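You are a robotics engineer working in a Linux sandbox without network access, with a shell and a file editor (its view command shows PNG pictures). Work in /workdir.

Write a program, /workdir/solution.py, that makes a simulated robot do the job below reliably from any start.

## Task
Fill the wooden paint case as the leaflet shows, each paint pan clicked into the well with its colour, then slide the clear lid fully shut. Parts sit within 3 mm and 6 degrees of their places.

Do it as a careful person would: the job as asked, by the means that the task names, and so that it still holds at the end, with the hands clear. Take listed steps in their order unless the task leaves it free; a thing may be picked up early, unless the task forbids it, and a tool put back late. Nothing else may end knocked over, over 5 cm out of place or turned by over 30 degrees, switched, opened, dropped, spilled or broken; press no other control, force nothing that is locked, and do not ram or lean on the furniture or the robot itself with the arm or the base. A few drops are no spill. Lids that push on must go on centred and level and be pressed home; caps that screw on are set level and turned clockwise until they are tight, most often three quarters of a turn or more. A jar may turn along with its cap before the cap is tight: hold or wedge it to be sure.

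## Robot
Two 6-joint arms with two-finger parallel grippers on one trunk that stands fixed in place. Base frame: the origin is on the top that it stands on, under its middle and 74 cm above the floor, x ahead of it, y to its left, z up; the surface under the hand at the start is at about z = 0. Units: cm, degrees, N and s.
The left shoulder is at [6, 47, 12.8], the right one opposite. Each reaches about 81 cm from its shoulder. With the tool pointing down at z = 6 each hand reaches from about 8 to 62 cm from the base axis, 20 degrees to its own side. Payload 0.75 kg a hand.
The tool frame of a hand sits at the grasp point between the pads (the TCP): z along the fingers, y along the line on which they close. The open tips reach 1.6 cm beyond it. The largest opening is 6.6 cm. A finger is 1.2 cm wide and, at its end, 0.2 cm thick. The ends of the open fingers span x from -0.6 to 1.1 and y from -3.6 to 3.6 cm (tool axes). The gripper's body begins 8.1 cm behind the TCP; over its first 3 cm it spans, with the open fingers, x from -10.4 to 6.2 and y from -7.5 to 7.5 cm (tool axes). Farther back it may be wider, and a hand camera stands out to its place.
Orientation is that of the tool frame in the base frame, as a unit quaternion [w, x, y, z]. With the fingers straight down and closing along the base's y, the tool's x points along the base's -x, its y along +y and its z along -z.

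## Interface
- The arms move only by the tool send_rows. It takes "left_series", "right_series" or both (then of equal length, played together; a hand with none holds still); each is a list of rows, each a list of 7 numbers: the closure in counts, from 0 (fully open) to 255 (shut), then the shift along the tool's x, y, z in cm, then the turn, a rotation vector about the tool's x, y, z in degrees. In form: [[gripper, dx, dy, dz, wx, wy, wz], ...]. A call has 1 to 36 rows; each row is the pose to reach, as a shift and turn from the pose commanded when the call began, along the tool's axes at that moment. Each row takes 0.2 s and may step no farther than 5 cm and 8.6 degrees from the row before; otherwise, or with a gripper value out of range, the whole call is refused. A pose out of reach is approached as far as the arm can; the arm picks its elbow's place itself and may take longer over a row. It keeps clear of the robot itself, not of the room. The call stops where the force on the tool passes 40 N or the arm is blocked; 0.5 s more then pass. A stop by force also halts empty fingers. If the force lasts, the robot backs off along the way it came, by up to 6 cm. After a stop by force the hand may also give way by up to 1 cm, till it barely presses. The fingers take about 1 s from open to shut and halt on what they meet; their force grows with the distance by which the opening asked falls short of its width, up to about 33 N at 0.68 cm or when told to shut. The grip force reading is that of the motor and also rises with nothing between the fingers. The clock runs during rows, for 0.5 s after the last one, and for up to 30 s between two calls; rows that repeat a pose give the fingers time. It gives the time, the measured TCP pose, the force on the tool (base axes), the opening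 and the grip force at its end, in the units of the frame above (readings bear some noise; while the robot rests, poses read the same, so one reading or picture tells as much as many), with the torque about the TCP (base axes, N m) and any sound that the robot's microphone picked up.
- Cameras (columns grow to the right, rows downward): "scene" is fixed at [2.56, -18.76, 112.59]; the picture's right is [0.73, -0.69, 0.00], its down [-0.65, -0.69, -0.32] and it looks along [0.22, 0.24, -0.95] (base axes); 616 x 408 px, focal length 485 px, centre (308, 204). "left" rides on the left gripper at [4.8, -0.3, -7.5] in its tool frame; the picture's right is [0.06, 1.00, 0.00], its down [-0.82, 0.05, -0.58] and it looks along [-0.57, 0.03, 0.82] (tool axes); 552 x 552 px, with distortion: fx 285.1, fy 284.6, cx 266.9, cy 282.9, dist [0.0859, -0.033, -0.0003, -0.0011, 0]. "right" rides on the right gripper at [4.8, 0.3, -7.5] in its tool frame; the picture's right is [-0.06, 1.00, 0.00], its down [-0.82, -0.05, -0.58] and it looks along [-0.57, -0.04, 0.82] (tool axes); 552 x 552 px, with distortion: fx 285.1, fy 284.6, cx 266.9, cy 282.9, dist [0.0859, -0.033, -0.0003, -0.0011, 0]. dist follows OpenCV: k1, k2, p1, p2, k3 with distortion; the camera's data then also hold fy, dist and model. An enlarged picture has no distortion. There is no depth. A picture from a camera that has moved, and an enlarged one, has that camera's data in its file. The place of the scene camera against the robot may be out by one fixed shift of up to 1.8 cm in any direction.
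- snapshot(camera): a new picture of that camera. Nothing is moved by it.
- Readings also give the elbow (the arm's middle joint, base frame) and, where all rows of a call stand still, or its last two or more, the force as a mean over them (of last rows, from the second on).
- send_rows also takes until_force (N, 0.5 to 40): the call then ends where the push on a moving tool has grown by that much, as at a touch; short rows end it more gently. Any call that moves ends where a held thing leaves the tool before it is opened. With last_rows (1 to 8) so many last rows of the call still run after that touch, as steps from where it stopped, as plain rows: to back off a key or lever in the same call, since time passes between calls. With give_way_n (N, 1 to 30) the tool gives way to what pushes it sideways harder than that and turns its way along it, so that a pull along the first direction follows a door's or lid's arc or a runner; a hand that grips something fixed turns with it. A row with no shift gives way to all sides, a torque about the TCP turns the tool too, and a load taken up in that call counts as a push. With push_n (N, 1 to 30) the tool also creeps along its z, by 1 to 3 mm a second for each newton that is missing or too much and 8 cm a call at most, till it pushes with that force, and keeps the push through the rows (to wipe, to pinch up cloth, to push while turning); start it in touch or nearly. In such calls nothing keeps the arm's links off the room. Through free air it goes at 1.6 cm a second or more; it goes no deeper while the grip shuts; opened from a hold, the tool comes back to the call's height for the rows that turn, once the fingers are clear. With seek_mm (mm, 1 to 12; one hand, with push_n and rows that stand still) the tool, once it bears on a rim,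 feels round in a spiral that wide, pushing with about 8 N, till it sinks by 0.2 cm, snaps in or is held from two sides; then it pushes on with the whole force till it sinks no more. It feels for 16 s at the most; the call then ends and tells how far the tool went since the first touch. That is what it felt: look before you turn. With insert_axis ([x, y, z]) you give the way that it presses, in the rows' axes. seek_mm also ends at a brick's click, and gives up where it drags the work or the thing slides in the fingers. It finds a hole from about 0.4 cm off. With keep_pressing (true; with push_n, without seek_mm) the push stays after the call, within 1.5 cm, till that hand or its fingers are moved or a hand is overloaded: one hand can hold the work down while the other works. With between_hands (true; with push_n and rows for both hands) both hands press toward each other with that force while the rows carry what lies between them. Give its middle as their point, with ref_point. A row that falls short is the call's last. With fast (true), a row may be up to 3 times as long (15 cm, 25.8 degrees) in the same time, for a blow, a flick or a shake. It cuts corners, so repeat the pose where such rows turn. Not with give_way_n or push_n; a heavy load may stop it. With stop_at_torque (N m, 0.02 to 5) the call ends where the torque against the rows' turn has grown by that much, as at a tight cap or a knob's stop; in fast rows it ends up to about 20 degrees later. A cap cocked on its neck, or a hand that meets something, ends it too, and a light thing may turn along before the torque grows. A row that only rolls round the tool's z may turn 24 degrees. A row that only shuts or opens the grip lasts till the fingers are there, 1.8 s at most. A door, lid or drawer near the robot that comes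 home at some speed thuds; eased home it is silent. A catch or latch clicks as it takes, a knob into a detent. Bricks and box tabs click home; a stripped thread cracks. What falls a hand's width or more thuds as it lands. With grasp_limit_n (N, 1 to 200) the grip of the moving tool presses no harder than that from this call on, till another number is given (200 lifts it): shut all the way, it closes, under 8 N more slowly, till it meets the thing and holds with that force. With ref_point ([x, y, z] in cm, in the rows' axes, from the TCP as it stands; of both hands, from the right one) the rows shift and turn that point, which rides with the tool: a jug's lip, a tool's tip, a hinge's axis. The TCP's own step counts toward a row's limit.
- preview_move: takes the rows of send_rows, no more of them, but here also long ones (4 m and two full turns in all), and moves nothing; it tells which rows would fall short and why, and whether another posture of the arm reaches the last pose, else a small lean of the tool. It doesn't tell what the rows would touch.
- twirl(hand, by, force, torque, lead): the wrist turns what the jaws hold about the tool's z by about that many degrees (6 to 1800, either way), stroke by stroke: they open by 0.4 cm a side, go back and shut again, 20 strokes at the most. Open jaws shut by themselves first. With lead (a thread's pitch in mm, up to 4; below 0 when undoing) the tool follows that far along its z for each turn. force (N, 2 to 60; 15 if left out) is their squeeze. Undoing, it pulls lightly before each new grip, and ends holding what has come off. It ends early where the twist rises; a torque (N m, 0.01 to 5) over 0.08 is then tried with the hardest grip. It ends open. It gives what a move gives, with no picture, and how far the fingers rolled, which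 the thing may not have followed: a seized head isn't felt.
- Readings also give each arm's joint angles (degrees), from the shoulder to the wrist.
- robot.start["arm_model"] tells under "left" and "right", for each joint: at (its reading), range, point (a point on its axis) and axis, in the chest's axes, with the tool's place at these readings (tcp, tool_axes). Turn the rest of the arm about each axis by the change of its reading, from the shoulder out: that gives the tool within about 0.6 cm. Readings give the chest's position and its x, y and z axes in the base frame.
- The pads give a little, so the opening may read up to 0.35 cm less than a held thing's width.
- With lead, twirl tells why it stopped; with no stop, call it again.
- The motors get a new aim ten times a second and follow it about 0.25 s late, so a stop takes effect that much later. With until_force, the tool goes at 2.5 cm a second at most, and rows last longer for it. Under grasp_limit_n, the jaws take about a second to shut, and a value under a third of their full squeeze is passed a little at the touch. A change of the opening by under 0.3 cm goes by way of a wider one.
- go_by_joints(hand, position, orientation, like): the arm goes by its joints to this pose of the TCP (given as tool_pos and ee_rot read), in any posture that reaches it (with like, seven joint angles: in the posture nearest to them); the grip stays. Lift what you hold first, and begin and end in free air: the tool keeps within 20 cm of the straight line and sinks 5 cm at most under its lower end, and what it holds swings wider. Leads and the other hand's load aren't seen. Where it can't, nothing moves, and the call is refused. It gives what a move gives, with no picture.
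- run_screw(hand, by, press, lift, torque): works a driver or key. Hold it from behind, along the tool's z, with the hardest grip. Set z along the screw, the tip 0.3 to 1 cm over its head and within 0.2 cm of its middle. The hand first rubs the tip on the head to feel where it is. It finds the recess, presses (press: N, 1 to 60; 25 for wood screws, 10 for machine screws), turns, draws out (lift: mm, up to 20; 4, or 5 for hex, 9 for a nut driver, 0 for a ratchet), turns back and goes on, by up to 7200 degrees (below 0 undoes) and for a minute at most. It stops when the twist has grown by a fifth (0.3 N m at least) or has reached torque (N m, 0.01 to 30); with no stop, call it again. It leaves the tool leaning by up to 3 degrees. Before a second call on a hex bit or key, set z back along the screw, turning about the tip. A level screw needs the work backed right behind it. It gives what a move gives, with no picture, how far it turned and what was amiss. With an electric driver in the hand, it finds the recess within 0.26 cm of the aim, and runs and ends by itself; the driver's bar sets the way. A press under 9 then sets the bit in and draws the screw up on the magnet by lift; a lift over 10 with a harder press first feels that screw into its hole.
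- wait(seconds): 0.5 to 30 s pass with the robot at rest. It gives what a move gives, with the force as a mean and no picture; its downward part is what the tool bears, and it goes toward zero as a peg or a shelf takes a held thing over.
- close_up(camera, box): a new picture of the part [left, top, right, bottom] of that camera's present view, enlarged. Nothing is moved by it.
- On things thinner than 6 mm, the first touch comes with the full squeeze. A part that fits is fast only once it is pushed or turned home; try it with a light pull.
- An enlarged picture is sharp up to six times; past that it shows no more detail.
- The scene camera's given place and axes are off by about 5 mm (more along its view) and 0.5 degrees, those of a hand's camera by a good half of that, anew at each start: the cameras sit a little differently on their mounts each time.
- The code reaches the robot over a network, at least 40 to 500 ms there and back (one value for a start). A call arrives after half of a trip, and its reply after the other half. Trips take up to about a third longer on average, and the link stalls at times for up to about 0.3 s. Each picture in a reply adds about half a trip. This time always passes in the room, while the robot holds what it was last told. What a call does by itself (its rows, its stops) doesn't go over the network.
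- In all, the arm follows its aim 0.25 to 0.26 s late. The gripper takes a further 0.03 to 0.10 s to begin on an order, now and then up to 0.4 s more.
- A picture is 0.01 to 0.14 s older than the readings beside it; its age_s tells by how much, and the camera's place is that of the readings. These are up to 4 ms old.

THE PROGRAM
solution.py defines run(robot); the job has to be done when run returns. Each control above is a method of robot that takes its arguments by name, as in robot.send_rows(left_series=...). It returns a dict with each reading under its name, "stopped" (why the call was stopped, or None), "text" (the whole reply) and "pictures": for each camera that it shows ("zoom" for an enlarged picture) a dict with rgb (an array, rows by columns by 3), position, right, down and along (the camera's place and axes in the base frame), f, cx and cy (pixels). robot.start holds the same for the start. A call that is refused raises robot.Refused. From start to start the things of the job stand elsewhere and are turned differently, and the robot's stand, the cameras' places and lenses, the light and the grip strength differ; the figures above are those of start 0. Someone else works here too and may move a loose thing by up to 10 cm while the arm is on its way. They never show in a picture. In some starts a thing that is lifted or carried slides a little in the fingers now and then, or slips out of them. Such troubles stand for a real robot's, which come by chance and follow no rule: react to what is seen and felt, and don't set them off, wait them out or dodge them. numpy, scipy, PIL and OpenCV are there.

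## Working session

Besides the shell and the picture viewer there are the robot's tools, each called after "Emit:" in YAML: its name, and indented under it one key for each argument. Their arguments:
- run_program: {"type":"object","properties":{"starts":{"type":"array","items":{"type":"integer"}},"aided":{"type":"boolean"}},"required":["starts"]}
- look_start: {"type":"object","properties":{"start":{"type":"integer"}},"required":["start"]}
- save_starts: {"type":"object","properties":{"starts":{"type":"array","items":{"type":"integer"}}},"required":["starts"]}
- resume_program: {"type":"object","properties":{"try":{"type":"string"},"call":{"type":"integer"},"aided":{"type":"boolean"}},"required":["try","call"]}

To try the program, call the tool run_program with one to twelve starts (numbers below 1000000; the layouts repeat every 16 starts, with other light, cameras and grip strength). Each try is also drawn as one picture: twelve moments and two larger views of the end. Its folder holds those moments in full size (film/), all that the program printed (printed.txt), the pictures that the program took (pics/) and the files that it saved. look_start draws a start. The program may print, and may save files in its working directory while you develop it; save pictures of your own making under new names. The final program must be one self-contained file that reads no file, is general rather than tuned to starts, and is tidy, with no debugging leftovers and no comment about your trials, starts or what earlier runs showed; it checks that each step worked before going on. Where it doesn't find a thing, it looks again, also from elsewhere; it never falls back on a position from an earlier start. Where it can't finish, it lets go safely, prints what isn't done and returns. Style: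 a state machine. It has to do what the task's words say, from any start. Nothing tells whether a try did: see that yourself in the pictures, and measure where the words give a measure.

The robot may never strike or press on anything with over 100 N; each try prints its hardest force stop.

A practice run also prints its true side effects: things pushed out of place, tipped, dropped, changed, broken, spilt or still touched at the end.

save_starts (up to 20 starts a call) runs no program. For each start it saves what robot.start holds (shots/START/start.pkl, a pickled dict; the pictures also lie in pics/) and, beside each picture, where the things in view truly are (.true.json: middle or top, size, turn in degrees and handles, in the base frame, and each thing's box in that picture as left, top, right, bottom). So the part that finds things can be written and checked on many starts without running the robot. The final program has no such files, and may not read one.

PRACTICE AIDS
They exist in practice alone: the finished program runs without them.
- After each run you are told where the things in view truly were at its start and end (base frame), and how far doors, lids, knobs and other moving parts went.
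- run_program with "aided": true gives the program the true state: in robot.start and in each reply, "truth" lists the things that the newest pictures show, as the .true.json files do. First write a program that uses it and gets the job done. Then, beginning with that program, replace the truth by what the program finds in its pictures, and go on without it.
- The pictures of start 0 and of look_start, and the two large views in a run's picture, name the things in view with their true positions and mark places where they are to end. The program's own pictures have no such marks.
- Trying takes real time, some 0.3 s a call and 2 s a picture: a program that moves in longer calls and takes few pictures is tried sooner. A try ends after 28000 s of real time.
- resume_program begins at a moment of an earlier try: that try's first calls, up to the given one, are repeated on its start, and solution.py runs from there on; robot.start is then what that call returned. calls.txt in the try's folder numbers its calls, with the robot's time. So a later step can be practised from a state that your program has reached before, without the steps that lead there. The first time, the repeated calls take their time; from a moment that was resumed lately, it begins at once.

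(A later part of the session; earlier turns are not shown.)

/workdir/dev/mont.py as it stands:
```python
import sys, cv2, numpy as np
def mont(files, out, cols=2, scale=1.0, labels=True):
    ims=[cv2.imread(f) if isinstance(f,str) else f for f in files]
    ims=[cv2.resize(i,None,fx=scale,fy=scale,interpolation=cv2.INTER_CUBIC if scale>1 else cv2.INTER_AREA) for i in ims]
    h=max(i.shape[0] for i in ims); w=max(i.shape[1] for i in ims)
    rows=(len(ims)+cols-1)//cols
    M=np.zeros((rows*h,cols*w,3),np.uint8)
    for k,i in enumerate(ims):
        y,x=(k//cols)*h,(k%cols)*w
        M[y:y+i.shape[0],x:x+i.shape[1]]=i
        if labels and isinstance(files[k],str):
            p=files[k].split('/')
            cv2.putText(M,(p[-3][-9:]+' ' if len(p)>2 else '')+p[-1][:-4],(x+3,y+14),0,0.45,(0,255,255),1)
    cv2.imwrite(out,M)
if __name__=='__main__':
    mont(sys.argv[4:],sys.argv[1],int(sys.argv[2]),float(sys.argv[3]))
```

```bash
cd /workdir; cat src/60_job.py; cat dev/spy.py dev/ex4.py
```

```text
# ---------------------------------------------------------------------------------------------
# The job
# ---------------------------------------------------------------------------------------------

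# Where the hands look from: distance and bearing (toward the middle) from the shoulder, height,
# pitch and roll.
OVERVIEW = [(40, 50, 30, 8, 0), (40, 18, 30, 5, 0), (22, 25, 25, 0, 0), (22, 75, 25, 0, 0), (36, 82, 28, 0, 0)]
FURTHER_VIEWS = [(r, bearing, z, pitch, roll) for r, z, pitch, roll in
                 ((34, 22, 0, 90), (46, 20, 12, 0), (34, 22, 0, -90), (24, 16, -10, 0))
                 for bearing in (95, 65, 35, 5)]
# Views of the case for the calibration: distance short of it, height, pitch and roll.
CASE_VIEWS = [(0, 13, 0, -140), (0, 13, 0, -65), (2, 11, 25, 0), (0, 11, 0, 0), (0, 13, 0, 70),
              (0, 15, 0, 140), (8, 19, 0, 0)]
IN_HAND = [0.3, 0.3, 0.2, 3, 3, 3]
PATIENCE = 6


class Job:
    """The state machine.  Each state is a method that gives the next state."""

    def __init__(self, robot):
        self.arms = [Arm(robot, side) for side in ("left", "right")]
        self.scene = Scene(self.arms)
        self.views = []
        self.troubles = Counter()
        self.name = "case"    # what is being worked on
        self.arm = None       # the working arm
        self.plan = None
        self.hold = None      # pose of the held part in the tool frame
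        self.goal = None      # the pose that the part is being brought to

    def run(self, state):
        while state:
            log('STATE', state.__name__, self.name); checkpoint(self, state.__name__)  #dev
            try:
                state = state()
            except Trouble as trouble:
                print(f"Trouble: {trouble}.")
                self.troubles[self.name] += 1
                state = self.recover if self.troubles[self.name] <= PATIENCE else self.give_up

    # Moving and looking

    def travel(self, arm, goal, without=()):
        """Go to a pose by a clear way, with the part in hand if there is one."""
        hand, hold = hand_points(arm.width), self.hold if arm is self.arm else None
        if hold is not None:
            hand = np.r_[hand, load_points(PARTS[self.name].solids, hold)]
        path = self.scene.route(arm, goal, hand, self.scene.obstacles(arm, without), hold)
        if not arm.follow(path, 3.4 if hold is None else 2.4):
            raise Trouble(f"the {arm.side} arm was stopped on its way")

    def rise(self, arm, height, speed=2.0):
        """Go straight up till the fingertips are at that height."""
        lacking = height - apply(arm.tool, (0, 0, FINGERTIP))[2]
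        if lacking > 0:
            arm.glide(raised(arm.tool, lacking), speed)

    def use(self, arm):
        """Make this the working arm, with the other one out of its way."""
        if self.arm not in (None, arm):
            self.park(self.arm)
        self.arm = arm

    def park(self, arm):
        self.travel(arm, tool_down(arm.shoulder * (1, 1, 0) + (22, 0, 24)))

    def look_from(self, arm, radius, bearing, height, pitch, roll):
        """A view from a place given by distance and bearing from the shoulder, if the arm gets there."""
        heading = -arm.sign * bearing
        place = arm.shoulder * (1, 1, 0) + turn(z=heading) @ (radius, 0, height)
        self.use(arm)
        try:
            self.travel(arm, tool_down(place, heading, pitch) @ flat(0, 0, roll))
        except Trouble:
            log('no view', arm.side, radius, bearing, height, pitch, roll)  #dev
            return None
        return arm.look()

    def views_of(self, place, arms):
        """Views of a place, first from near by and then of the whole table."""
        arms = sorted(arms, key=lambda arm: norm(place - arm.shoulder) - 12 * (arm is self.arm))
        for arm in arms:
            distance, bearing = norm((place - arm.shoulder)[:2]), -arm.sign * arm.heading(place)
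            for height, roll in ((17, 0), (13, 90), (13, -90)) if distance < 70 else ():
                radius = np.clip(distance - 2, 20, 55)
                yield self.look_from(arm, radius, bearing, height, max(0, 1.6 * (radius - 47)), roll)
        for places in (OVERVIEW, FURTHER_VIEWS):
            for arm in arms:
                for place in places:
                    yield self.look_from(arm, *place)

    def held_solids(self, view):
        solids = [] if self.hold is None else PARTS[self.name].solids
        return [solid.at(view.tool @ self.hold) for solid in solids]

    def see_case(self, view):
        """The case as this view shows it, or None.  Keeps the scene up to date."""
        fit = spot_case(view, self.scene.filled, self.scene.case, covers=self.held_solids(view))
        log('case', fit and (untwist(inv(self.scene.case) @ fit.pose), round(fit.score, 2), fit.count))  #dev
        if fit:
            self.scene.case = levelled(fit.pose)
        return fit and fit.pose

    def see_held(self, view):
        """Measure how the part sits in the fingers."""
        fit = view.fit(PARTS[self.name].edges, view.tool @ self.hold, IN_HAND, 12)
        log('held', untwist(inv(view.tool @ self.hold) @ fit.pose), round(fit.score, 2), fit.count)  #dev
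        if fit.score < 0.55:
            raise Trouble(f"the {self.name} is not in the fingers as it was")
        self.hold = inv(view.tool) @ fit.pose

    def holds_something(self):
        return self.arm.closure == 255 and self.arm.width > 0.1

    # Getting to know the arms and the table

    def wake(self):
        for arm in self.arms:
            arm.sync()
            arm.grip(WIDEST)
        for arm in self.arms:
            self.park(arm)
            arm.balance = white_balance(arm.robot.snapshot(camera=arm.side)["pictures"][arm.side]["rgb"])
        return self.find_case

    def find_case(self):
        for place in OVERVIEW + FURTHER_VIEWS:
            for arm in self.arms:
                view = self.look_from(arm, *place)
                fit = view and spot_case(view, (), loose=True)
                if fit:
                    self.scene.case = levelled(fit.pose)
                    return self.calibrate
        raise Trouble("the case is not to be seen")

    def calibrate(self):
        sightings, self.views = [], []
        for arm in sorted(self.arms, key=lambda arm: arm is not self.arm):
            out = self.scene.case[:3, 3] - arm.shoulder
            distance, bearing = norm(out[:2]), -arm.sign * arm.heading(self.scene.case[:3, 3])
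            views = []
            for short, height, pitch, roll in CASE_VIEWS:
                radius = min(distance - short, 60)
                lean = max(pitch, 1.6 * (radius - 50) + height - 12, 2 * (distance - radius - 10))
                views.append(self.look_from(arm, radius, bearing, height, min(lean, 35), roll))
            views += [self.look_from(arm, *place) for place in OVERVIEW]
            for view in filter(None, views):
                fit = spot_case(view, (), loose=True)
                if fit:
                    sightings.append(sighting(view, fit, view.q, [0.015] * 3 + [0.08] * 3))
                self.views.append(view)
            for view in self.views[-2:]:
                sightings += finger_sighting(view)
        case, agreed = calibrate(self.arms, sightings, self.scene.case)
        for arm in self.arms:
            votes = [vote for vote, seen in zip(agreed, sightings) if seen.arm is arm]
            if sum(votes) < max(6, 0.75 * len(votes)):
                raise Trouble("the views of the case do not agree")
        self.scene.case = case
        log('case', untwist(self.scene.case), *(arm.cal for arm in self.arms))  #dev
        return self.survey

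    def survey(self):
        scene = self.scene
        for view in self.views:
            view.place()
        leaflet = spot_leaflet(self.views)
        if leaflet is not None:
            scene.fixtures.append(LEAFLET.at(leaflet))
        carton = spot_carton(self.views, scene.covers())
        if carton is not None:
            scene.fixtures.append(CARTON.at(carton).grown(0.7))
        log('leaflet', leaflet is not None and untwist(leaflet), 'carton', carton is not None and untwist(carton))  #dev
        high = [view for view in self.views if view.eye[2] > 25]
        for name in PARTS:
            fits = list(filter(None, (spot(view, name, scene.covers()) for view in high)))
            if fits:
                scene.loose[name] = levelled(max(fits, key=lambda fit: fit.count * fit.score ** 2).pose)
            log(name, len(fits), fits and untwist(scene.loose[name])[[0, 1, 5]])  #dev
        self.views = []
        return self.choose

    # Fetching a part

    def choose(self):
        todo = [name for name in PARTS if name not in self.scene.filled]
        if not todo:
            return self.finish
        self.name = todo[0]
        return self.approach if self.name in self.scene.loose else self.search

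    def search(self):
        scene, name = self.scene, self.name
        last = scene.loose.pop(name, self.arm.tool)[:3, 3]
        self.arm.closure = 0
        for view in filter(None, self.views_of(last, self.arms)):
            self.see_case(view)
            fit = spot(view, name, scene.covers())
            if fit:
                scene.loose[name] = levelled(fit.pose)
                return self.approach
        raise Trouble(f"the {name} is not to be seen")

    def approach(self):
        scene, name = self.scene, self.name
        self.plan = plan = scene.plan(name, scene.loose[name]) or scene.plan_relay(name, scene.loose[name])
        if plan is None:
            raise Trouble(f"no hand can take the {name} to its place")
        self.use(plan.arm)
        log('plan', name, plan.arm.side, round(plan.cost, 2), untwist(plan.source @ inv(plan.hold))[:3], 'pitch', round(180 - tilt_of(plan.hold)), 'relay', plan.spot is not None and untwist(plan.spot))  #dev
        plan.arm.closure = closure_for(plan.opening)
        self.travel(plan.arm, raised(plan.source @ inv(plan.hold), HOVER))
        return self.grasp

    def grasp(self):
        arm, name, plan = self.arm, self.name, self.plan
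        fit = arm.look().fit(PARTS[name].edges, plan.source, LEVEL, 14)
        log('part', untwist(inv(plan.source) @ fit.pose), round(fit.score, 2), fit.count)  #dev
        if fit.score < 0.6:
            print(f"The {name} is no longer where it was seen.")
            return self.search
        goal = levelled(fit.pose, plan.source[2, 3]) @ inv(plan.hold)
        arm.glide(raised(goal, 1.5), 1.5)
        arm.settle(raised(goal, 1.5), PAD, (0.2, 0.2, 0.6, 2, 2, 2))
        arm.glide(raised(goal, 0.5), 0.7)
        if arm.lower(goal, PAD) > 0.35:
            raise Trouble(f"the fingers do not get down round the {name}")
        arm.grip(0)
        log('grasped', arm.miss(goal, PAD), arm.width)  #dev
        if not plan.width - 0.45 < arm.width < plan.width + 0.3 or not self.holds_something():
            raise Trouble(f"the fingers did not close on the {name}")
        self.hold = inv(arm.tool) @ goal @ plan.hold
        self.hold[1, 3] = plan.hold[1, 3]
        del self.scene.loose[name]
        if not arm.glide(raised(arm.tool, max(1.5, CASE_TOP + 1 - plan.source[2, 3])), 1.5):
            raise Trouble(f"the {name} was not lifted")
        if plan.spot is not None:
            return self.set_down
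        return self.carry_lid if name == "lid" else self.carry

    def bring_over(self, target, height):
        """Carry the held part to above the target, turned as suits the arm.  Gives that turn of it."""
        arm, scene = self.arm, self.scene
        places = [target @ spin for spin in spins_of(self.name)]
        cost, place = scene.best_stance(arm, self.hold, places, self.plan.width + 0.5,
                                        scene.obstacles(arm, [self.name]))
        if cost == math.inf:
            raise Trouble(f"the {self.name} cannot be put in its place as it is held")
        self.travel(arm, raised(place @ inv(self.hold), height))
        return inv(target) @ place

    def release(self):
        """Let go of the part and lift the hand off it."""
        self.hold = None
        self.arm.grip(self.plan.width + 0.7, self.arm.aim)

    def set_down(self):
        arm = self.arm
        place = self.plan.spot @ self.bring_over(self.plan.spot, 5.3)
        self.see_held(arm.look())
        arm.glide(raised(place @ inv(self.hold), 0.6), 1.0)
        arm.lower(raised(place @ inv(self.hold), -0.1), self.hold[:3, 3], 3.0)
        self.scene.loose[self.name] = levelled(arm.tool @ self.hold)
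        self.release()
        self.rise(arm, 6)
        return self.choose

    # Putting a part in the case

    def carry(self):
        arm, scene, seat = self.arm, self.scene, PARTS[self.name].seat
        spin = self.bring_over(scene.case @ seat, 4.3)
        expected, view = scene.case, arm.look()
        self.see_held(view)
        case = self.see_case(view)
        if case is None:
            return self.regain_case
        if apart(case @ seat, expected @ seat) > 0.8:
            return self.carry
        self.goal = case @ seat @ spin
        return self.insert

    def regain_case(self):
        for view in filter(None, self.views_of(self.scene.case[:3, 3], [self.arm])):
            if self.see_case(view) is not None:
                return self.carry
        raise Trouble("the case is not to be seen")

    def insert(self):
        arm, name = self.arm, self.name
        arm.glide(raised(self.goal @ inv(self.hold), 1.4), 1.2)
        self.see_held(arm.look())
        goal, point = self.goal @ inv(self.hold), self.hold[:3, 3]
        arm.settle(raised(goal, 1.2), point, (0.12, 0.12, 0.35, 1.5, 1.5, 1.0))
        arm.heard.clear()
        left = arm.lower(raised(goal, 0.1), point) + 0.1
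        log('left', left, arm.miss(goal, point))  #dev
        if not self.holds_something():
            raise Trouble(f"the {name} slipped out of the fingers")
        self.release()
        return self.press if name in (*WELLS, "brush") else self.check

    def press(self):
        arm, name = self.arm, self.name
        top = self.goal[2, 3] + PARTS[name].solids[0].points[:, 2].max()
        goal = self.goal @ inv(self.plan.hold)
        goal = raised(goal, top - apply(goal, (0.35, 0, FINGERTIP))[2])
        arm.glide(raised(goal, 1.2), 1.2)
        tr(self, name)  #dev
        arm.grip(0.4)
        arm.glide(raised(goal, 0.2), 0.5)
        for force in (6, 10):
            arm.drive([arm.bear((0, 0, -force), PAD)] * 2)
            log('pressed', arm.miss(goal, PAD), arm.load(), arm.heard)  #dev
        arm.glide(raised(goal, 1.0), 1.0)
        return self.check

    def check(self):
        arm, name = self.arm, self.name
        arm.closure = 0
        self.rise(arm, 9)
        view = arm.look()
        self.scene.filled.append(name)
        case = self.see_case(view)
        case = self.scene.case if case is None else case
        seat = case @ PARTS[name].seat
        fit = view.fit(PARTS[name].edges, seat, [0.3, 0.3, 0.15, 2, 2, 3], 8,
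                       [solid.at(case) for solid in (*CASE_WALLS, TRAY)])
        log('final', untwist(inv(seat) @ fit.pose), round(fit.score, 2), fit.count); tr(self, name)  #dev
        return self.choose

    # The lid

    @property
    def helper(self):
        return next(arm for arm in self.arms if arm is not self.arm)

    def watch(self):
        """Have the other hand look at the case and the lid.  Gives the lid's pose against the case."""
        arm, view = self.arm, self.helper.look()
        covers = [HAND_BLOCK.at(arm.tool)]
        case = spot_case(view, self.scene.filled, self.scene.case, covers=covers)
        lid = view.fit(lid_edges, arm.tool @ self.hold, [0.5, 0.5, 0.4, 1.5, 2.5, 1.5], 14, covers)
        log('watch case', case and (untwist(inv(self.scene.case) @ case.pose), round(case.score, 2), case.count), 'lid', untwist(inv(arm.tool @ self.hold) @ lid.pose), round(lid.score, 2), lid.count)  #dev
        if case is None or lid.score < 0.55:
            raise Trouble("the case and the lid are not seen where they should be")
        self.scene.case = levelled(case.pose)
        against = inv(case.pose) @ lid.pose
        self.hold = inv(arm.tool) @ self.scene.case @ against
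        log('   nose', apply(against, LID_NOSE), 'knob', apply(against, (10, 0, 0)), rotvec(against[:3, :3])); tr(self, 'lid')  #dev
        return against

    def lid_goal(self, depth, nose=0.0, tail=0.0):
        """The tool pose at which the lid is that far in, with its nose and tail that much too high."""
        slope = math.degrees((nose - tail) / 21)
        lid = LID_ENTRY @ pose(LID_NOSE + (-depth, 0, nose), turn(y=slope)) @ pose(-LID_NOSE)
        return self.scene.case @ lid @ inv(self.hold)

    def carry_lid(self):
        arm, helper, scene = self.arm, self.helper, self.scene
        self.see_held(arm.look())
        self.travel(arm, self.lid_goal(-1.5, 2.2, 2.2))
        self.see_held(arm.look())
        goal = scene.viewpoint(helper, apply(scene.case, corners((4, 9, 14, 19), (-8, 0, 8), (GROOVE_FLOOR,))))
        if goal is None:
            raise Trouble("the other hand cannot see the open end of the case")
        helper.closure = 0
        self.travel(helper, goal)
        return self.lay_lid

    def lay_lid(self):
        arm = self.arm
        self.watch()
        arm.glide(self.lid_goal(0, 0.9, 1.2), 1.0)
        self.watch()
        nose = apply(self.hold, LID_NOSE)
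        log(arm.settle(self.lid_goal(0, 0.8, 1.1), nose, (0.12, 0.12, 0.25, 1.0, 1.0, 0.7)))
        self.watch()
        arm.glide(self.lid_goal(0, -0.2, 0.3), 0.4)
        self.watch()
        return self.enter_lid

    def enter_lid(self):
        arm = self.arm
        arm.glide(self.lid_goal(3, -0.1, 0.1), 0.5)
        self.watch()
        arm.glide(self.lid_goal(7.5, 0, 0), 0.6)
        self.watch()
        return self.shut_lid

    def shut_lid(self):
        return None

    # Endings

    def recover(self):
        return None

    def give_up(self):
        return None

    def finish(self):
        return None


import pickle, time, traceback, os
np.set_printoptions(suppress=True,linewidth=220,precision=2)
NOW=[0,0]
def log(*a): print('%.0f/%d'%tuple(NOW),*a)
class Spy:
    def __init__(s,robot): s.r=robot; s.start=robot.start; s.Refused=robot.Refused; s.truth={}; s.note(robot.start); s.last=robot.start
    def note(s,r):
        for t in r.get('truth',[]) or []: s.truth[t['name']]=t
    def __getattr__(s,n):
        def f(**kw):
            r=getattr(s.r,n)(**kw); s.note(r); NOW[1]+=1
            if 'time_s' in r: NOW[0]=r['time_s']; s.last=r
            extra=[l[:200] for l in r['text'].split('\n') if l and not l.startswith(('time_s','left_','right_','chest','left joints allow','right joints allow','stops so far','taken')) and 'times; it has' not in l]
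            if extra: log('   >>',extra)
            return r
        return f
SHOTS=[]; CHECK={}
_view_init=View.__init__
def _init(self,arm,picture):
    _view_init(self,arm,picture); SHOTS.append(dict(side=arm.side,q=arm.q.copy(),width=arm.width,picture=picture,call=NOW[1],cal=arm.cal.copy(),balance=arm.balance,mount=arm.mount,shoulder=arm.shoulder))
View.__init__=_init
def freeze(o,job):
    if isinstance(o,Arm): return ('@arm',o.side)
    if isinstance(o,Solid): return ('@solid',o.points,o.planes)
    if isinstance(o,View): return None
    if hasattr(o,'_fields'): return ('@nt',type(o).__name__,[freeze(x,job) for x in o])
    if isinstance(o,(list,tuple,set)): return type(o)(freeze(x,job) for x in o)
    if isinstance(o,dict): return {k:freeze(v,job) for k,v in o.items()}
    if isinstance(o,np.ndarray): return o.copy()
    if callable(o): return ('@state',o.__name__)
    return o
def thaw(o,job):
    if isinstance(o,tuple) and o and isinstance(o[0],str) and o[0].startswith('@'):
        if o[0]=='@arm': return job.arms[o[1]=='right']
        if o[0]=='@solid': return Solid(o[1],o[2])
        if o[0]=='@state': return getattr(job,o[1])
        return globals()[o[1]](*[thaw(x,job) for x in o[2]])
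    if isinstance(o,(list,tuple,set)): return type(o)(thaw(x,job) for x in o)
    if isinstance(o,dict): return {k:thaw(v,job) for k,v in o.items()}
    return o
def checkpoint(job,state):
    pick=lambda o,skip: freeze({k:v for k,v in vars(o).items() if k not in skip},job)
    CHECK[NOW[1]]=dict(state=state,arms=[pick(a,('robot',)) for a in job.arms],scene=pick(job.scene,('arms',)),job=pick(job,('arms','scene','robot')))
def restore(cls,robot,run,call):
    c=pickle.load(open(f'/workdir/runs/{run}/check.pkl','rb'))[call]; NOW[1]=call
    real=getattr(robot,'start',None); robot.start=pickle.load(open('/workdir/shots/4/start.pkl','rb'))
    job=cls(robot); robot.start=real
    for a,d in zip(job.arms,c['arms']): vars(a).update({k:v for k,v in thaw(d,job).items() if k!='last_view'})
    vars(job.scene).update(thaw(c['scene'],job)); vars(job).update(thaw(c['job'],job))
    return job,getattr(job,c['state'])
def dump(**kw):
    pickle.dump(dict(shots=SHOTS,**kw),open('log.pkl','wb')); pickle.dump(CHECK,open('check.pkl','wb'))
LONG=dict(palette='mixing palette',brush='paint brush',eraser='eraser',lid='clear sliding lid',case='wooden paint case',**{c:c+' paint pan' for c in PAINT})
def tr(job,name,shoot=True):
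    r=job.arm.robot
    if not r.truth: return
    if shoot: r.snapshot(camera=job.arm.side)
    t=r.truth.get(LONG[name]); c=r.truth['wooden paint case']
    if t: log('   truth',name,apply(inv(flat(*c['centre'][:2],c['yaw'])),t['centre'])-(PARTS[name].seat[:3,3]*(1,1,0)),'yaw',wrap(t['yaw']-c['yaw'],PARTS[name].period),'tilt',t['tilt'],t['foot_top_z'],'case',c['centre'],c['yaw'],c['tilt'])
def main(robot,cls,resume=None):
    robot=Spy(robot)
    if resume: job,state=restore(cls,robot,*resume)
    else: job=cls(robot); state=job.wake
    try: job.run(state)
    except Exception: traceback.print_exc(file=__import__('sys').stdout)
    dump(); print(' '*1500)
class Ex(Job):
    def shut_lid(self):
        arm=self.arm; h=self.helper; case=self.scene.case; arm.grip(2.3)
        G=tool_down(apply(case,(-12.9,0,3.0)),yaw_of(case))
        self.travel(h,raised(G,6)); h.glide(G,1.0); h.glide(pose(case[:3,0]*0.45)@G,0.5); tr(self,'lid')
        for d in (19,21.4,22.2,23.0,23.6,24.2,24.8,25.4):
            arm.glide(raised(self.lid_goal(d),0.3),1.0); log('d',d,arm.q-arm.aim,untwist(inv(self.scene.case)@arm.tool@self.hold)[:3]); tr(self,'lid')
            if d>23: h.drive([h.bear(case[:3,0]*(d-22)*4,PAD)])
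        return None
def run(robot): main(robot,Ex,('012_start4',362))
```

```bash
cd /workdir; cat dev/lib.py dev/t_plan.py dev/util.py; ls shots; cat shots/4/*.true.json | head -c 3000; ls shots/4 shots/4/pics 2>/dev/null; tail -60 runs/012_start4/printed.txt
```

```text
import sys,glob,pickle,time
exec(''.join(open(f).read() for f in sorted(glob.glob('/workdir/src/*.py'))))
np.set_printoptions(suppress=True,linewidth=220,precision=2)
sys.path.insert(0,'/workdir/dev')
from mont import mont
class FakeRobot:
    def __init__(s,start): s.start=start
def draw(view,edges,T,img=None,col=(0,255,0),scale=1,covers=(),allpts=False):
    if img is None:
        img=cv2.resize((np.clip(view.rgb,0,1)*255).astype(np.uint8)[:,:,::-1].copy(),None,fx=scale,fy=scale,interpolation=cv2.INTER_CUBIC)
    P=apply(T,edges[:,:3]); 
    if not allpts: P=P[view.sees(P,covers)]
    for u in (view.project(P)+.5)*scale-.5:
        if np.abs(u).max()<5000: cv2.circle(img,(int(round(u[0])),int(round(u[1]))),1 if scale>1 else 0,col,-1)
    return img
def mkview(a,q,w,p):
    a.q=q; a.width=w; return View(a,p)
def table_balance(pics):
    r=[]
    for p in pics:
        px=p['rgb'][:240:3,::3].reshape(-1,3).astype(float); v=px.max(1); s=1-px.min(1)/np.maximum(v,1)
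        k=(v>110)&(v<250)&(s<.38); r.append(px[k]/px[k][:,1:2])
    m=np.median(np.concatenate(r),0); return TABLE_TINT/m
def allviews():
    D=pickle.load(open('/workdir/tmp/D.pkl','rb'))
    for st,d in D.items():
        L=d['L']; arms={s:Arm(FakeRobot(L['start']),s) for s in('left','right')}
        for s,a in arms.items(): a.cal=d['cal'][s]; a.balance=table_balance([x[4] for x in L['shots'] if x[0]==s and x[1]=='survey'])
        tr={n:flat(*(np.array(t['centre'][:2])+d['shift']),t['yaw']) for n,t in L['truth'].items()}
        for s,tag,q,w,p in L['shots']: yield st,tag,mkview(arms[s],q,w,p),tr
def rect(v,T,z,xr,yr,res=40,grid=True):
    xs=np.arange(xr[0],xr[1],1/res); ys=np.arange(yr[1],yr[0],-1/res); X,Y=np.meshgrid(xs,ys)
    uv=v.project(apply(T,np.c_[X.ravel(),Y.ravel(),np.full(X.size,z)])).astype(np.float32)
    im=(np.clip(cv2.remap(v.rgb,uv[:,0].reshape(X.shape),uv[:,1].reshape(X.shape),cv2.INTER_CUBIC),0,1)*255).astype(np.uint8)[:,:,::-1].copy()
    if grid:
        for x in range(int(np.ceil(xr[0])),int(xr[1])+1):
            cv2.putText(im,str(x),(int((x-xr[0])*res)-6,12),0,.4,(0,0,255),1)
            for y in range(int(np.ceil(yr[0])),int(yr[1])+1): cv2.circle(im,(int((x-xr[0])*res),int((yr[1]-y)*res)),1,(0,0,255),-1)
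        for y in range(int(np.ceil(yr[0])),int(yr[1])+1): cv2.putText(im,str(y),(0,int((yr[1]-y)*res)+4),0,.4,(0,0,255),1)
    return im

LONG=dict(palette='mixing palette',brush='paint brush',eraser='eraser',lid='clear sliding lid',case='wooden paint case',leaflet='leaflet',carton='taped stock carton',**{c:c+' paint pan' for c in PAINT})
def shots(run):
    L=pickle.load(open(f'/workdir/runs/{run}/log.pkl','rb')); st=pickle.load(open('/workdir/shots/4/start.pkl','rb')); out={}
    for s in L['shots']:
        a=Arm(FakeRobot(st),s['side']); a.cal=s['cal']; a.balance=s['balance']; a.mount=s['mount']; a.shoulder=s['shoulder']
        out[s['call']]=mkview(a,s['q'],s['width'],s['picture'])
    return out
def tile(ims,cols,path='/workdir/tmp/a.png',scale=1):
    ims=list(ims)+[np.zeros_like(ims[0])]*(-len(ims)%cols)
    cv2.imwrite(path,cv2.resize(np.vstack([np.hstack(ims[i:i+cols]) for i in range(0,len(ims),cols)]),None,fx=scale,fy=scale,interpolation=cv2.INTER_AREA))
exec(open('/workdir/dev/lib.py').read())
import json
def layout(s):
    T={}
    for f in glob.glob(f'/workdir/shots/{s}/**/*.true.json',recursive=True):
        d=json.load(open(f)); d=d if isinstance(d,list) else d.get('things',d)
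        for t in d: T[t['name']]=flat(*t['centre'][:2],t['yaw'])
    st=pickle.load(open(f'/workdir/shots/{s}/start.pkl','rb')); arms=[Arm(FakeRobot(st),x) for x in('left','right')]
    for a in arms: a.q=a.joints(tool_down((26,47*a.sign,26)))
    sc=Scene(arms); sc.case=T[LONG['case']]; sc.fixtures.append(LEAFLET.at(T.get('leaflet',flat(61,21,-90))))
    sc.fixtures.append(CARTON.at(T.get(LONG['carton'],flat(T['leaflet'][0,3]+2.5 if 'leaflet' in T else 63,-45,-88))@flat(0,0,90)))
    sc.loose={n:T[LONG[n]] for n in PARTS if LONG[n] in T}; return sc
if __name__=='__main__':
  for s in range(16):
    sc=layout(s); out=[]; t0=time.time()
    for n in PARTS:
        if n in sc.loose:
            G=sc.case@PARTS[n].seat
            p=sc.plan(n,sc.loose[n],G)
            if p:
                pitch=tilt_of(p.hold@pose(R=turn(x=180))); out.append(f'{n[:3]} {p.arm.side[0]}{pitch:.0f} {p.cost:.1f}')
                a=p.arm; q0=a.q; sol=sc.obstacles(a)
                try:
                    path=sc.route(a,raised(p.source@inv(p.hold),HOVER),hand_points(p.opening),sol); a.q=path[-1]
                    path=sc.route(a,raised(p.target@inv(p.hold),4.3),np.r_[hand_points(p.width),load_points(PARTS[n].solids,p.hold)],sc.obstacles(a,[n]),p.hold)
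                    out[-1]+=' z%.0f'%max(a.forward(q)[2,3] for q in path)
                except Trouble as e: out[-1]+=' ROUTE'
                a.q=q0
            else: out.append(n[:3]+' NONE')
            del sc.loose[n]
        sc.filled.append(n)
    print(s,' | '.join(out),round(time.time()-t0,1))
import numpy as np, cv2, json, pickle, glob, sys
from scipy.spatial.transform import Rotation as Rot
np.set_printoptions(suppress=True,linewidth=200,precision=3)
def pose(R,p):
    T=np.eye(4); T[:3,:3]=R; T[:3,3]=p; return T
def rv(v): return Rot.from_rotvec(np.radians(v)).as_matrix()
def rvec(R): return np.degrees(Rot.from_matrix(R).as_rotvec())
inv=np.linalg.inv
def loadpic(f):
    d=json.load(open(f[:-4]+'.json')); d['rgb']=cv2.imread(f)[:,:,::-1].copy(); return d
def campose(d):
    R=np.array([d['right'],d['down'],d['along']]).T; U,_,V=np.linalg.svd(R); return pose(U@V,d['position'])
def proj(d,Pc):
    x=Pc[:,0]/Pc[:,2]; y=Pc[:,1]/Pc[:,2]
    if 'dist' in d:
        k1,k2,p1,p2,k3=d['dist']; r=x*x+y*y; rr=np.minimum(r,2.2); s=1+k1*rr+k2*rr*rr+k3*rr**3
        x,y=x*s+2*p1*x*y+p2*(r+2*x*x),y*s+p1*(r+2*y*y)+2*p2*x*y
    return np.stack([d['f']*x+d['cx'],d.get('fy',d['f'])*y+d['cy']],1)
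def xf(T,P): return np.asarray(P)@T[:3,:3].T+T[:3,3]
def rectify(d,Tco,z,xr,yr,res=40,grid=True):
    xs=np.arange(xr[0],xr[1],1/res); ys=np.arange(yr[1],yr[0],-1/res)
    X,Y=np.meshgrid(xs,ys); uv=proj(d,xf(Tco,np.stack([X.ravel(),Y.ravel(),np.full(X.size,z)],1))).astype(np.float32)-0.5
    im=cv2.remap(d['rgb'],uv[:,0].reshape(X.shape),uv[:,1].reshape(X.shape),cv2.INTER_CUBIC)[:,:,::-1].copy()
    if grid:
        for x in range(int(np.ceil(xr[0])),int(xr[1])+1):
            cv2.putText(im,str(x),(int((x-xr[0])*res)-6,12),0,.4,(0,0,255),1)
            for y in range(int(np.ceil(yr[0])),int(yr[1])+1):
                cv2.circle(im,(int((x-xr[0])*res),int((yr[1]-y)*res)),1,(0,255,255),-1)
        for y in range(int(np.ceil(yr[0])),int(yr[1])+1): cv2.putText(im,str(y),(0,int((yr[1]-y)*res)+4),0,.4,(0,0,255),1)
    return im
0
1
10
11
12
13
14
15
2
3
4
5
6
7
8
9
shots/4:
pics
start.pkl

shots/4/pics:
000_left.json
000_left.png
000_left.true.json
000_right.json
000_right.png
000_right.true.json
000_scene.json
000_scene.png
000_scene.true.json
403/334    lower [-0.01  0.01  0.54  0.13  0.    0.04] 1.2
404/335    lower [-0.    0.01  0.23 -0.14  0.19  0.03] 0.5
404/336    lower [ 0.05  0.01  0.06 -0.15  0.18  0.02] 1.8
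406/337 grasped [ 0.05  0.01  0.05 -0.15  0.18  0.02] 1.54
407/338 STATE carry_lid lid
407/339 held [ 0.    0.02 -0.08 -0.75 -0.1   0.1 ] 0.99 92
416/342 held [-0.01 -0.01  0.07  0.18  0.26  0.07] 0.9 84
420/343 STATE lay_lid lid
420/344 watch case (array([-0.01, -0.04,  0.  ,  0.02,  0.12,  0.08]), np.float64(0.99), 176) lid [ 0.12  0.28  0.15  0.19 -0.66 -0.38] 0.88 240
420/344    nose [12.53  0.3   5.6 ] knob [33.53  0.14  5.85] [ 0.24 -0.68 -0.42]
420/345    truth lid [22.8   0.31  6.7 ] yaw 0.0 tilt 1 [5.5, 7.8] case [34.0, 3.9, 2.2] -91.0 0
422/347 watch case (array([-0.03, -0.02, -0.01, -0.04,  0.13, -0.03]), np.float64(0.97), 171) lid [ 0.02 -0.08 -0.12  0.03  0.18  0.03] 0.88 257
422/347    nose [11.12 -0.19  4.  ] knob [32.12 -0.13  4.41] [-0.32 -1.12  0.17]
422/348    truth lid [21.41 -0.12  5.2 ] yaw 1.0 tilt 0 [4.1, 6.3] case [34.0, 3.9, 2.2] -91.0 0
425/351 True
425/352 watch case (array([-0.05, -0.03, -0.02, -0.09,  0.09, -0.01]), np.float64(1.0), 176) lid [-0.06 -0.04 -0.09 -0.02  0.27  0.04] 0.89 262
425/352    nose [10.94  0.04  4.16] knob [31.94  0.11  4.33] [ 0.33 -0.49  0.2 ]
425/353    truth lid [21.2   0.08  5.3 ] yaw 1.0 tilt 1 [4.1, 6.4] case [34.0, 3.9, 2.2] -91.0 0
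426/355 watch case (array([-0.03, -0.02, -0.02, -0.07,  0.22,  0.04]), np.float64(0.96), 169) lid [-0.01 -0.01 -0.08 -0.2   0.49  0.05] 0.95 284
426/355    nose [10.86  0.02  3.39] knob [31.86  0.05  3.76] [ 0.06 -1.03  0.07]
426/356    truth lid [21.1   0.08  4.6 ] yaw 0.0 tilt 1 [3.4, 5.8] case [34.0, 3.9, 2.2] -91.0 0
426/356 STATE enter_lid lid
428/358 watch case (array([-0.02, -0.02, -0.02, -0.06,  0.19, -0.02]), np.float64(0.91), 160) lid [-0.05 -0.02 -0.07 -0.13  1.05  0.02] 0.96 304
428/358    nose [ 7.97 -0.04  3.37] knob [28.97 -0.04  3.26] [-0.13  0.29  0.  ]
428/359    truth lid [18.3  -0.07  4.4 ] yaw 0.0 tilt 0 [3.3, 5.5] case [34.0, 3.9, 2.2] -91.0 0
431/361 watch case (array([-0.03, -0.02, -0.02, -0.09,  0.23, -0.02]), np.float64(0.93), 161) lid [-0.07 -0.01 -0.03 -0.7   0.25 -0.03] 0.95 285
431/361    nose [3.44 0.03 3.42] knob [24.44  0.02  3.36] [-0.6   0.19 -0.05]
431/362    truth lid [13.8   0.05  4.5 ] yaw 0.0 tilt 0 [3.4, 5.5] case [34.0, 3.9, 2.2] -91.0 0
431/362 STATE shut_lid lid
432/364 watch case (array([-0.01, -0.01, -0.02, -0.06,  0.23, -0.02]), np.float64(0.95), 166) lid [-0.02 -0.02 -0.08 -0.41  1.08 -0.  ] 0.95 288
432/364    nose [3.39 0.01 3.55] knob [24.39 -0.01  3.21] [-0.95  0.92 -0.04]
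432/365    truth lid [13.8  -0.05  4.4 ] yaw 0.0 tilt 1 [3.2, 5.6] case [34.0, 3.9, 2.2] -91.0 0
434/366 d 12 [-0.18  0.32  0.61  0.13  0.02 -0.1 ]
434/367 watch case (array([-0.01, -0.02, -0.01, -0.08,  0.25,  0.09]), np.float64(0.95), 165) lid [ 0.35 -0.08 -0.3  -0.25  0.1  -0.03] 0.97 226
434/367    nose [-0.75  0.08  3.31] knob [20.25 -0.02  3.37] [-0.19 -0.17 -0.27]
434/368    truth lid [ 9.6  -0.02  4.5 ] yaw 0.0 tilt 0 [3.4, 5.5] case [34.0, 3.9, 2.2] -91.0 0
436/369    >> ['right hand out of reach, approached as far as the arm can: row 3 (row 3: the arm would meet the other arm; short by 0.6 cm and 0.0 degrees)']
436/369 d 16 [0. 0. 0. 0. 0. 0.]
436/370 watch case (array([-0.01, -0.  , -0.  , -0.09,  0.26, -0.01]), np.float64(0.94), 163) lid [ 0.04  0.   -0.09  0.21  0.32 -0.07] 0.97 206
436/370    nose [-2.27  0.12  3.27] knob [18.72  0.02  3.35] [ 0.05 -0.24 -0.3 ]
436/371    truth lid [8.1  0.05 4.5 ] yaw 0.0 tilt 0 [3.4, 5.5] case [34.0, 3.9, 2.2] -91.0 0
440/373 d 19 [-0.13 -0.02 -0.01 -0.16 -0.06  0.02]
440/373 [ 2.53  0.35  4.4   0.66  0.89 -0.2 ]
440/374    truth lid [1.9  0.04 4.5 ] yaw 0.0 tilt 0 [3.4, 5.5] case [34.0, 3.9, 2.2] -91.0 0
441/375 d 20.5 [-0.1  -0.61  0.46 -0.29 -0.51  0.15]
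441/375 [ 1.04  0.38  4.78  1.07  1.34 -0.25]
441/376    truth lid [1.5  0.03 4.5 ] yaw 0.0 tilt 0 [3.4, 5.5] case [34.0, 3.9, 2.2] -91.0 0
442/377    >> ['right hand out of reach, approached as far as the arm can: row 1 (row 1: the arm would meet the other arm; short by 0.7 cm and 1.0 degrees)']
442/377 d 21.3 [0. 0. 0. 0. 0. 0.]
442/377 [ 0.98  0.41  4.78  1.07  1.34 -0.25]
442/378    truth lid [1.5  0.03 4.5 ] yaw 0.0 tilt 0 [3.4, 5.5] case [34.0, 3.9, 2.2] -91.0 0
443/379    >> ['right hand out of reach, approached as far as the arm can: row 1 (row 1: the arm would meet the other arm; short by 0.8 cm and 1.0 degrees)']
443/379 d 21.8 [0. 0. 0. 0. 0. 0.]
443/379 [ 0.96  0.41  4.78  1.07  1.34 -0.25]
443/380    truth lid [1.5  0.03 4.5 ] yaw 0.0 tilt 0 [3.4, 5.5] case [34.0, 3.9, 2.2] -91.0 0
444/381    >> ['right hand out of reach, approached as far as the arm can: row 1 (row 1: the arm would meet the other arm; short by 0.9 cm and 1.0 degrees)']
444/381 d 22.3 [0. 0. 0. 0. 0. 0.]
444/381 [ 0.94  0.41  4.78  1.07  1.34 -0.25]
444/382    truth lid [1.5  0.03 4.5 ] yaw 0.0 tilt 0 [3.4, 5.5] case [34.0, 3.9, 2.2] -91.0 0
                                                                                                                                                                                                                                                                                                                                                                                                                                                                                                                                                                                                                                                                                                                                                                                                                                                                                                                                                                                                                                                                                                                                                                                                                                                                                                             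                                                                                                                                                                                                                                               cat: 'shots/4/*.true.json': No such file or directory
```

```bash
cd /workdir; cat runs/013_start4/printed.txt | cut -c1-260 | head -80; ls runs/013_start4
```

```text
0/362 STATE shut_lid lid
440/365 d 19 [-0.24  0.21  0.84  0.14 -0.07 -0.32] [ 3.    0.08  3.73 -0.01  0.02  0.01]
440/366    truth lid [2.7  0.06 4.5 ] yaw 0.0 tilt 0 [3.4, 5.5] case [34.0, 3.9, 2.2] -91.0 0
441/367 d 20.5 [-0.23  0.38  0.6   0.06  0.06 -0.38] [ 1.43  0.09  3.73 -0.06  0.02  0.06]
441/368    truth lid [1.1  0.03 4.5 ] yaw 0.0 tilt 0 [3.4, 5.5] case [34.0, 3.9, 2.2] -91.0 0
442/369 d 21.0 [-0.29  0.4   0.61  0.19  0.04 -0.47] [ 0.96  0.13  3.71 -0.07  0.01  0.08]
442/370    truth lid [0.7  0.02 4.5 ] yaw 0.0 tilt 0 [3.4, 5.5] case [34.0, 3.9, 2.2] -91.0 0
444/371 d 21.4 [-0.4   0.32  0.71  0.2   0.02 -0.59] [ 0.64  0.19  3.72 -0.08  0.01  0.09]
444/372    truth lid [0.4  0.02 4.5 ] yaw 0.0 tilt 0 [3.4, 5.5] case [34.0, 3.9, 2.2] -91.0 0
445/373 d 21.8 [-0.39  0.33  0.66  0.21  0.07 -0.49] [ 0.23  0.2   3.74 -0.09  0.01 -0.01]
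445/374    truth lid [-0.    0.01  4.5 ] yaw 0.0 tilt 0 [3.4, 5.5] case [34.0, 3.9, 2.2] -91.0 0
446/375 d 22.2 [-0.66  0.23  1.03  0.13  0.17 -0.17] [ 0.17  0.4   3.59 -0.22 -0.33 -0.57]
446/376    truth lid [-0.1   0.01  4.5 ] yaw 0.0 tilt 0 [3.4, 5.5] case [34.0, 3.9, 2.2] -91.0 0
447/377 d 22.6 [-0.8   0.01  1.46 -0.24  0.36  0.2 ] [ 0.12  0.51  3.49 -0.23 -0.8  -1.02]
447/378    truth lid [-0.1   0.01  4.5 ] yaw 0.0 tilt 0 [3.4, 5.5] case [34.0, 3.9, 2.2] -91.0 0
448/379 d 23.0 [-1.06  0.24  1.25 -0.48  0.55  0.26] [-0.14  0.75  3.37 -0.24 -1.02 -1.  ]
448/380    truth lid [-0.1  0.   4.5] yaw 0.0 tilt 0 [3.4, 5.5] case [34.1, 4.2, 2.2] -90.0 0
452/385    truth lid [0.  0.  4.5] yaw 0.0 tilt 0 [3.4, 5.5] case [34.1, 4.3, 2.2] -90.0 0
469/390 (array([-0.2 ,  0.23,  0.02, -0.21, -0.18,  0.4 ]), np.float64(0.9292364990689013), 499)
469/390 [ 0.58  0.07  3.3  -0.03  0.31  0.09] 0.9978858350951374 472
485/395 (array([-0.17,  0.29,  0.01,  0.06,  0.11,  0.35]), np.float64(0.84765625), 434)
485/395 [ 0.43  0.05  3.32 -0.03 -0.17 -0.01] 0.9976580796252927 426
                                                                                                                                                                                                                                                                    
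calls.txt
check.pkl
film
film.png
log.pkl
pics
printed.txt
solution.py
```

```bash
cd /workdir; grep -E "left |final|truth|pressed|heard|held|STATE (insert|press)" runs/011_start4/printed.txt | cut -c1-200 | head -120
```

```text
116/63 plan red left 1.29 [22.21 -3.81  2.5 ] pitch 12 relay False
130/72 held [-0.05 -0.02 -0.03 -0.58  1.36  0.  ] 1.0 42
130/72 STATE insert red
131/74 held [-0.05 -0.01  0.04 -0.31  0.39 -0.  ] 1.0 42
137/81 left 0.15165147268971682 [ 0.02 -0.02  0.15  0.27  0.25 -0.02]
138/82 STATE press red
140/84    truth red [ 0.  -0.   2.6] yaw -1.0 tilt 0 [1.8, 3.3] case [34.0, 4.0, 2.2] -90.0 0
145/89    >> ['heard: snap']
146/90 pressed [ 0.03  0.    0.03  0.01  0.73 -0.27] 10.495210788629935 ['heard: snap']
148/93 final [ 0.02 -0.   -0.16 -1.68 -0.44  0.  ] 1.0 48
148/94    truth red [ 0.  -0.   2.5] yaw -1.0 tilt 0 [1.7, 3.2] case [34.0, 4.0, 2.2] -90.0 0
148/94 plan orange left 0.17 [31.14 28.9   2.35] pitch 0 relay False
162/104 held [-0.06 -0.01  0.   -0.16  1.79 -0.  ] 1.0 42
162/104 STATE insert orange
163/106 held [-0.02 -0.    0.03 -0.08  0.48 -0.  ] 1.0 42
167/111 left 0.07244426286017394 [ 0.02 -0.05  0.07  0.78  0.63 -0.13]
168/112    >> ['heard: snap']
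168/112 STATE press orange
169/114    truth orange [ 0.  -0.   2.5] yaw -7.0 tilt 0 [1.7, 3.2] case [34.0, 4.0, 2.2] -90.0 0
175/120 pressed [ 0.06  0.04 -0.04  0.23  0.15 -0.01] 10.081543437215885 ['heard: snap']
178/123 final [ 0.   -0.06 -0.02 -1.83 -0.13  0.  ] 1.0 48
178/124    truth orange [ 0.  -0.   2.5] yaw -7.0 tilt 0 [1.7, 3.2] case [34.0, 4.0, 2.2] -90.0 0
178/124 plan yellow left 1.28 [22.44 20.05  2.35] pitch 0 relay False
191/133 held [-0.07 -0.01  0.01 -0.17  1.43 -0.  ] 0.95 39
191/133 STATE insert yellow
193/135 held [ 0.02  0.   -0.    0.17 -0.73 -0.  ] 1.0 40
197/140 left 0.10199581209052191 [ 0.06 -0.06  0.1   0.03  0.04 -0.06]
198/141 STATE press yellow
199/143    truth yellow [-0.  -0.   2.6] yaw 5.0 tilt 0 [1.8, 3.3] case [34.0, 4.0, 2.2] -90.0 0
202/146    >> ['heard: snap']
205/149 pressed [ 0.14 -0.06 -0.09  0.02 -0.31 -0.1 ] 9.665670749008791 ['heard: snap']
208/152 final [-0.02  0.01 -0.06 -0.37  0.7   0.  ] 1.0 48
208/153    truth yellow [ 0.1 -0.   2.5] yaw 5.0 tilt 0 [1.7, 3.2] case [34.1, 4.0, 2.2] -90.0 0
208/153 plan green left 0.12 [34.88 21.71  2.35] pitch 0 relay False
220/162 held [-0.03 -0.03  0.02 -0.69  0.82 -0.  ] 1.0 40
220/162 STATE insert green
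222/164 held [ 0.01 -0.01 -0.01 -0.46 -0.1  -0.  ] 1.0 40
225/168 left 0.16332507733162052 [ 0.01 -0.07  0.16  0.07  0.14 -0.24]
226/169 STATE press green
228/171    truth green [-0.  -0.1  2.6] yaw 2.0 tilt 0 [1.8, 3.3] case [34.1, 4.0, 2.2] -90.0 0
232/175    >> ['heard: snap']
234/177 pressed [ 0.04 -0.06 -0.    0.17  0.16  0.02] 9.983397157316418 ['heard: snap']
236/180 final [-0.   -0.01 -0.12 -0.89  0.22 -0.  ] 1.0 48
236/181    truth green [-0.  -0.   2.5] yaw 2.0 tilt 0 [1.7, 3.2] case [34.1, 4.0, 2.2] -90.0 0
236/181 plan blue left 0.05 [42.38 25.97  2.35] pitch 0 relay False
249/190 held [-0.02 -0.02  0.01 -0.47  0.15 -0.  ] 1.0 42
249/190 STATE insert blue
251/192 held [-0.    0.01  0.    0.28  0.11  0.  ] 1.0 42
254/196 left 0.07602001255299654 [-0.02 -0.05  0.08  0.5   0.32  0.01]
255/197 STATE press blue
256/199    truth blue [-0.  -0.   2.6] yaw -4.0 tilt 0 [1.8, 3.3] case [34.1, 4.0, 2.2] -90.0 0
261/203    >> ['heard: snap']
263/205 pressed [ 0.03 -0.07 -0.03  0.22  0.04 -0.14] 9.266743768543153 ['heard: snap']
265/208 final [ 0.   -0.   -0.06 -0.54 -0.26 -0.  ] 1.0 48
265/209    truth blue [-0.  -0.   2.5] yaw -4.0 tilt 0 [1.7, 3.2] case [34.1, 4.0, 2.2] -90.0 0
265/209 plan purple left 0.08 [18.2   4.46  2.35] pitch 0 relay False
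279/219 held [-0.03  0.    0.07  0.16  0.78 -0.  ] 0.98 41
279/219 STATE insert purple
280/221 held [ 0.   -0.02  0.03 -0.54 -0.32 -0.  ] 1.0 42
284/226 left 0.06689288834965038 [ 0.07 -0.01  0.07  0.58  0.28  0.15]
285/227    >> ['heard: snap']
285/227 STATE press purple
286/229    truth purple [-0.  -0.   2.5] yaw 6.0 tilt 0 [1.7, 3.2] case [34.1, 4.0, 2.2] -90.0 0
292/234 pressed [-0.04  0.07 -0.02  0.2   0.23 -0.29] 9.978021337928388 ['heard: snap']
294/237 final [-0.    0.01 -0.07 -0.19  0.56  0.  ] 1.0 48
294/238    truth purple [-0.  -0.   2.5] yaw 6.0 tilt 0 [1.7, 3.2] case [34.1, 4.0, 2.2] -90.0 0
314/249 held [ 0.01 -0.01  0.1  -0.53 -1.39 -0.16] 0.89 63
314/249 STATE insert palette
315/251 held [ 0.   -0.    0.01 -0.62 -0.33 -0.12] 0.86 61
320/256 left 0.046479540985585294 [ 0.07  0.04  0.05  0.28 -0.14  0.03]
321/257 STATE press palette
322/259    truth palette [ 0.  -0.   2.5] yaw 0.0 tilt 0 [1.7, 3.2] case [34.1, 4.0, 2.2] -90.0 0
328/265 pressed [-0.12 -0.24 -1.15 -1.02  0.55 -0.03] 3.9260448903361933 []
330/268 final [-0.27  0.09 -0.33  0.25  7.21 -0.08] 0.79 165
330/269    truth palette [ 0.  -0.   2.5] yaw 0.0 tilt 0 [1.7, 3.2] case [34.1, 4.0, 2.2] -90.0 0
347/279 held [-0.06  0.    0.04 -0.36  1.06 -0.08] 1.0 44
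347/279 STATE insert eraser
349/281 held [-0.01 -0.    0.01 -0.07  0.44  0.04] 1.0 44
353/286 left -0.04820024988838165 [ 0.05 -0.04 -0.05 -1.31  0.35 -0.26]
354/287 STATE press eraser
355/289    truth eraser [ 0.1 -0.   2.5] yaw 0.0 tilt 0 [1.7, 3.2] case [34.1, 4.0, 2.2] -90.0 0
361/295 pressed [ 0.03  0.08 -0.03 -0.17  0.02 -0.2 ] 10.025770170590055 []
364/298 final [-0.04  0.03 -0.1  -1.53  0.35 -0.06] 0.92 67
364/299    truth eraser [-0.01  0.03  2.5 ] yaw 0.0 tilt 0 [1.7, 3.2] case [34.0, 3.9, 2.2] -91.0 0
380/309 held [ 0.45 -0.01  0.4   0.45  0.07  0.15] 0.97 83
380/309 STATE insert brush
382/311 held [ 0.1  -0.    0.06  0.44  0.06  0.08] 0.88 75
390/322 left 0.68568485853923 [ 0.07  0.13  0.69 -0.66  0.36 -0.14]
392/323 STATE press brush
393/325    truth brush [-0.61 -0.06  2.5 ] yaw 0.0 tilt 0 [2.0, 3.1] case [34.0, 4.0, 2.2] -91.0 0
399/332 pressed [-0.    0.09  0.24 -0.62 -0.06  0.2 ] 8.815712373420395 []
402/335 final [-0.01 -0.07  0.39 -0.59  2.34  0.07] 0.85 105
402/336    truth brush [-0.61 -0.16  2.5 ] yaw 0.0 tilt 0 [2.0, 3.1] case [33.9, 3.9, 2.2] -91.0 0
```

Emit:
look_start:
  start: 1

```text
time_s: 0.0
left_tool_pos: [39.22, 25.41, 21.95]
left_ee_rot: [-0.006, 0.002, 1.0, 0.004]
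left_ft_force: [-0.3, 0.2, -0.6]
left_wrist_torque: [-0.01, 0.01, 0.04]
left_width: 6.6
left_grip_force: 0.1
left_joint angles: [33.0, 7.6, 0.0, 82.0, 0.0, 91.2, 32.8]
left_elbow: [14.27, 41.63, 41.83]
right_tool_pos: [35.0, -4.62, 21.83]
right_ee_rot: [-0.004, -0.001, 1.0, -0.007]
right_ft_force: [-0.9, -0.8, -0.9]
right_wrist_torque: [0.11, -0.04, 0.02]
right_width: 6.6
right_grip_force: 0.1
right_joint angles: [55.6, 37.7, 0.0, 35.0, 0.0, 108.3, 55.4]
right_elbow: [18.93, -27.9, 33.03]
chest position: [0.0, -0.01, 12.79]
chest axes: [[1.0, -0.0002, 0.0], [0.0002, 1.0, 0.0], [0.0, 0.0, 1.0]]
pictures: runs/015_start1/pics/000_scene.png, runs/015_start1/pics/000_right.png, runs/015_start1/pics/000_left.png
```

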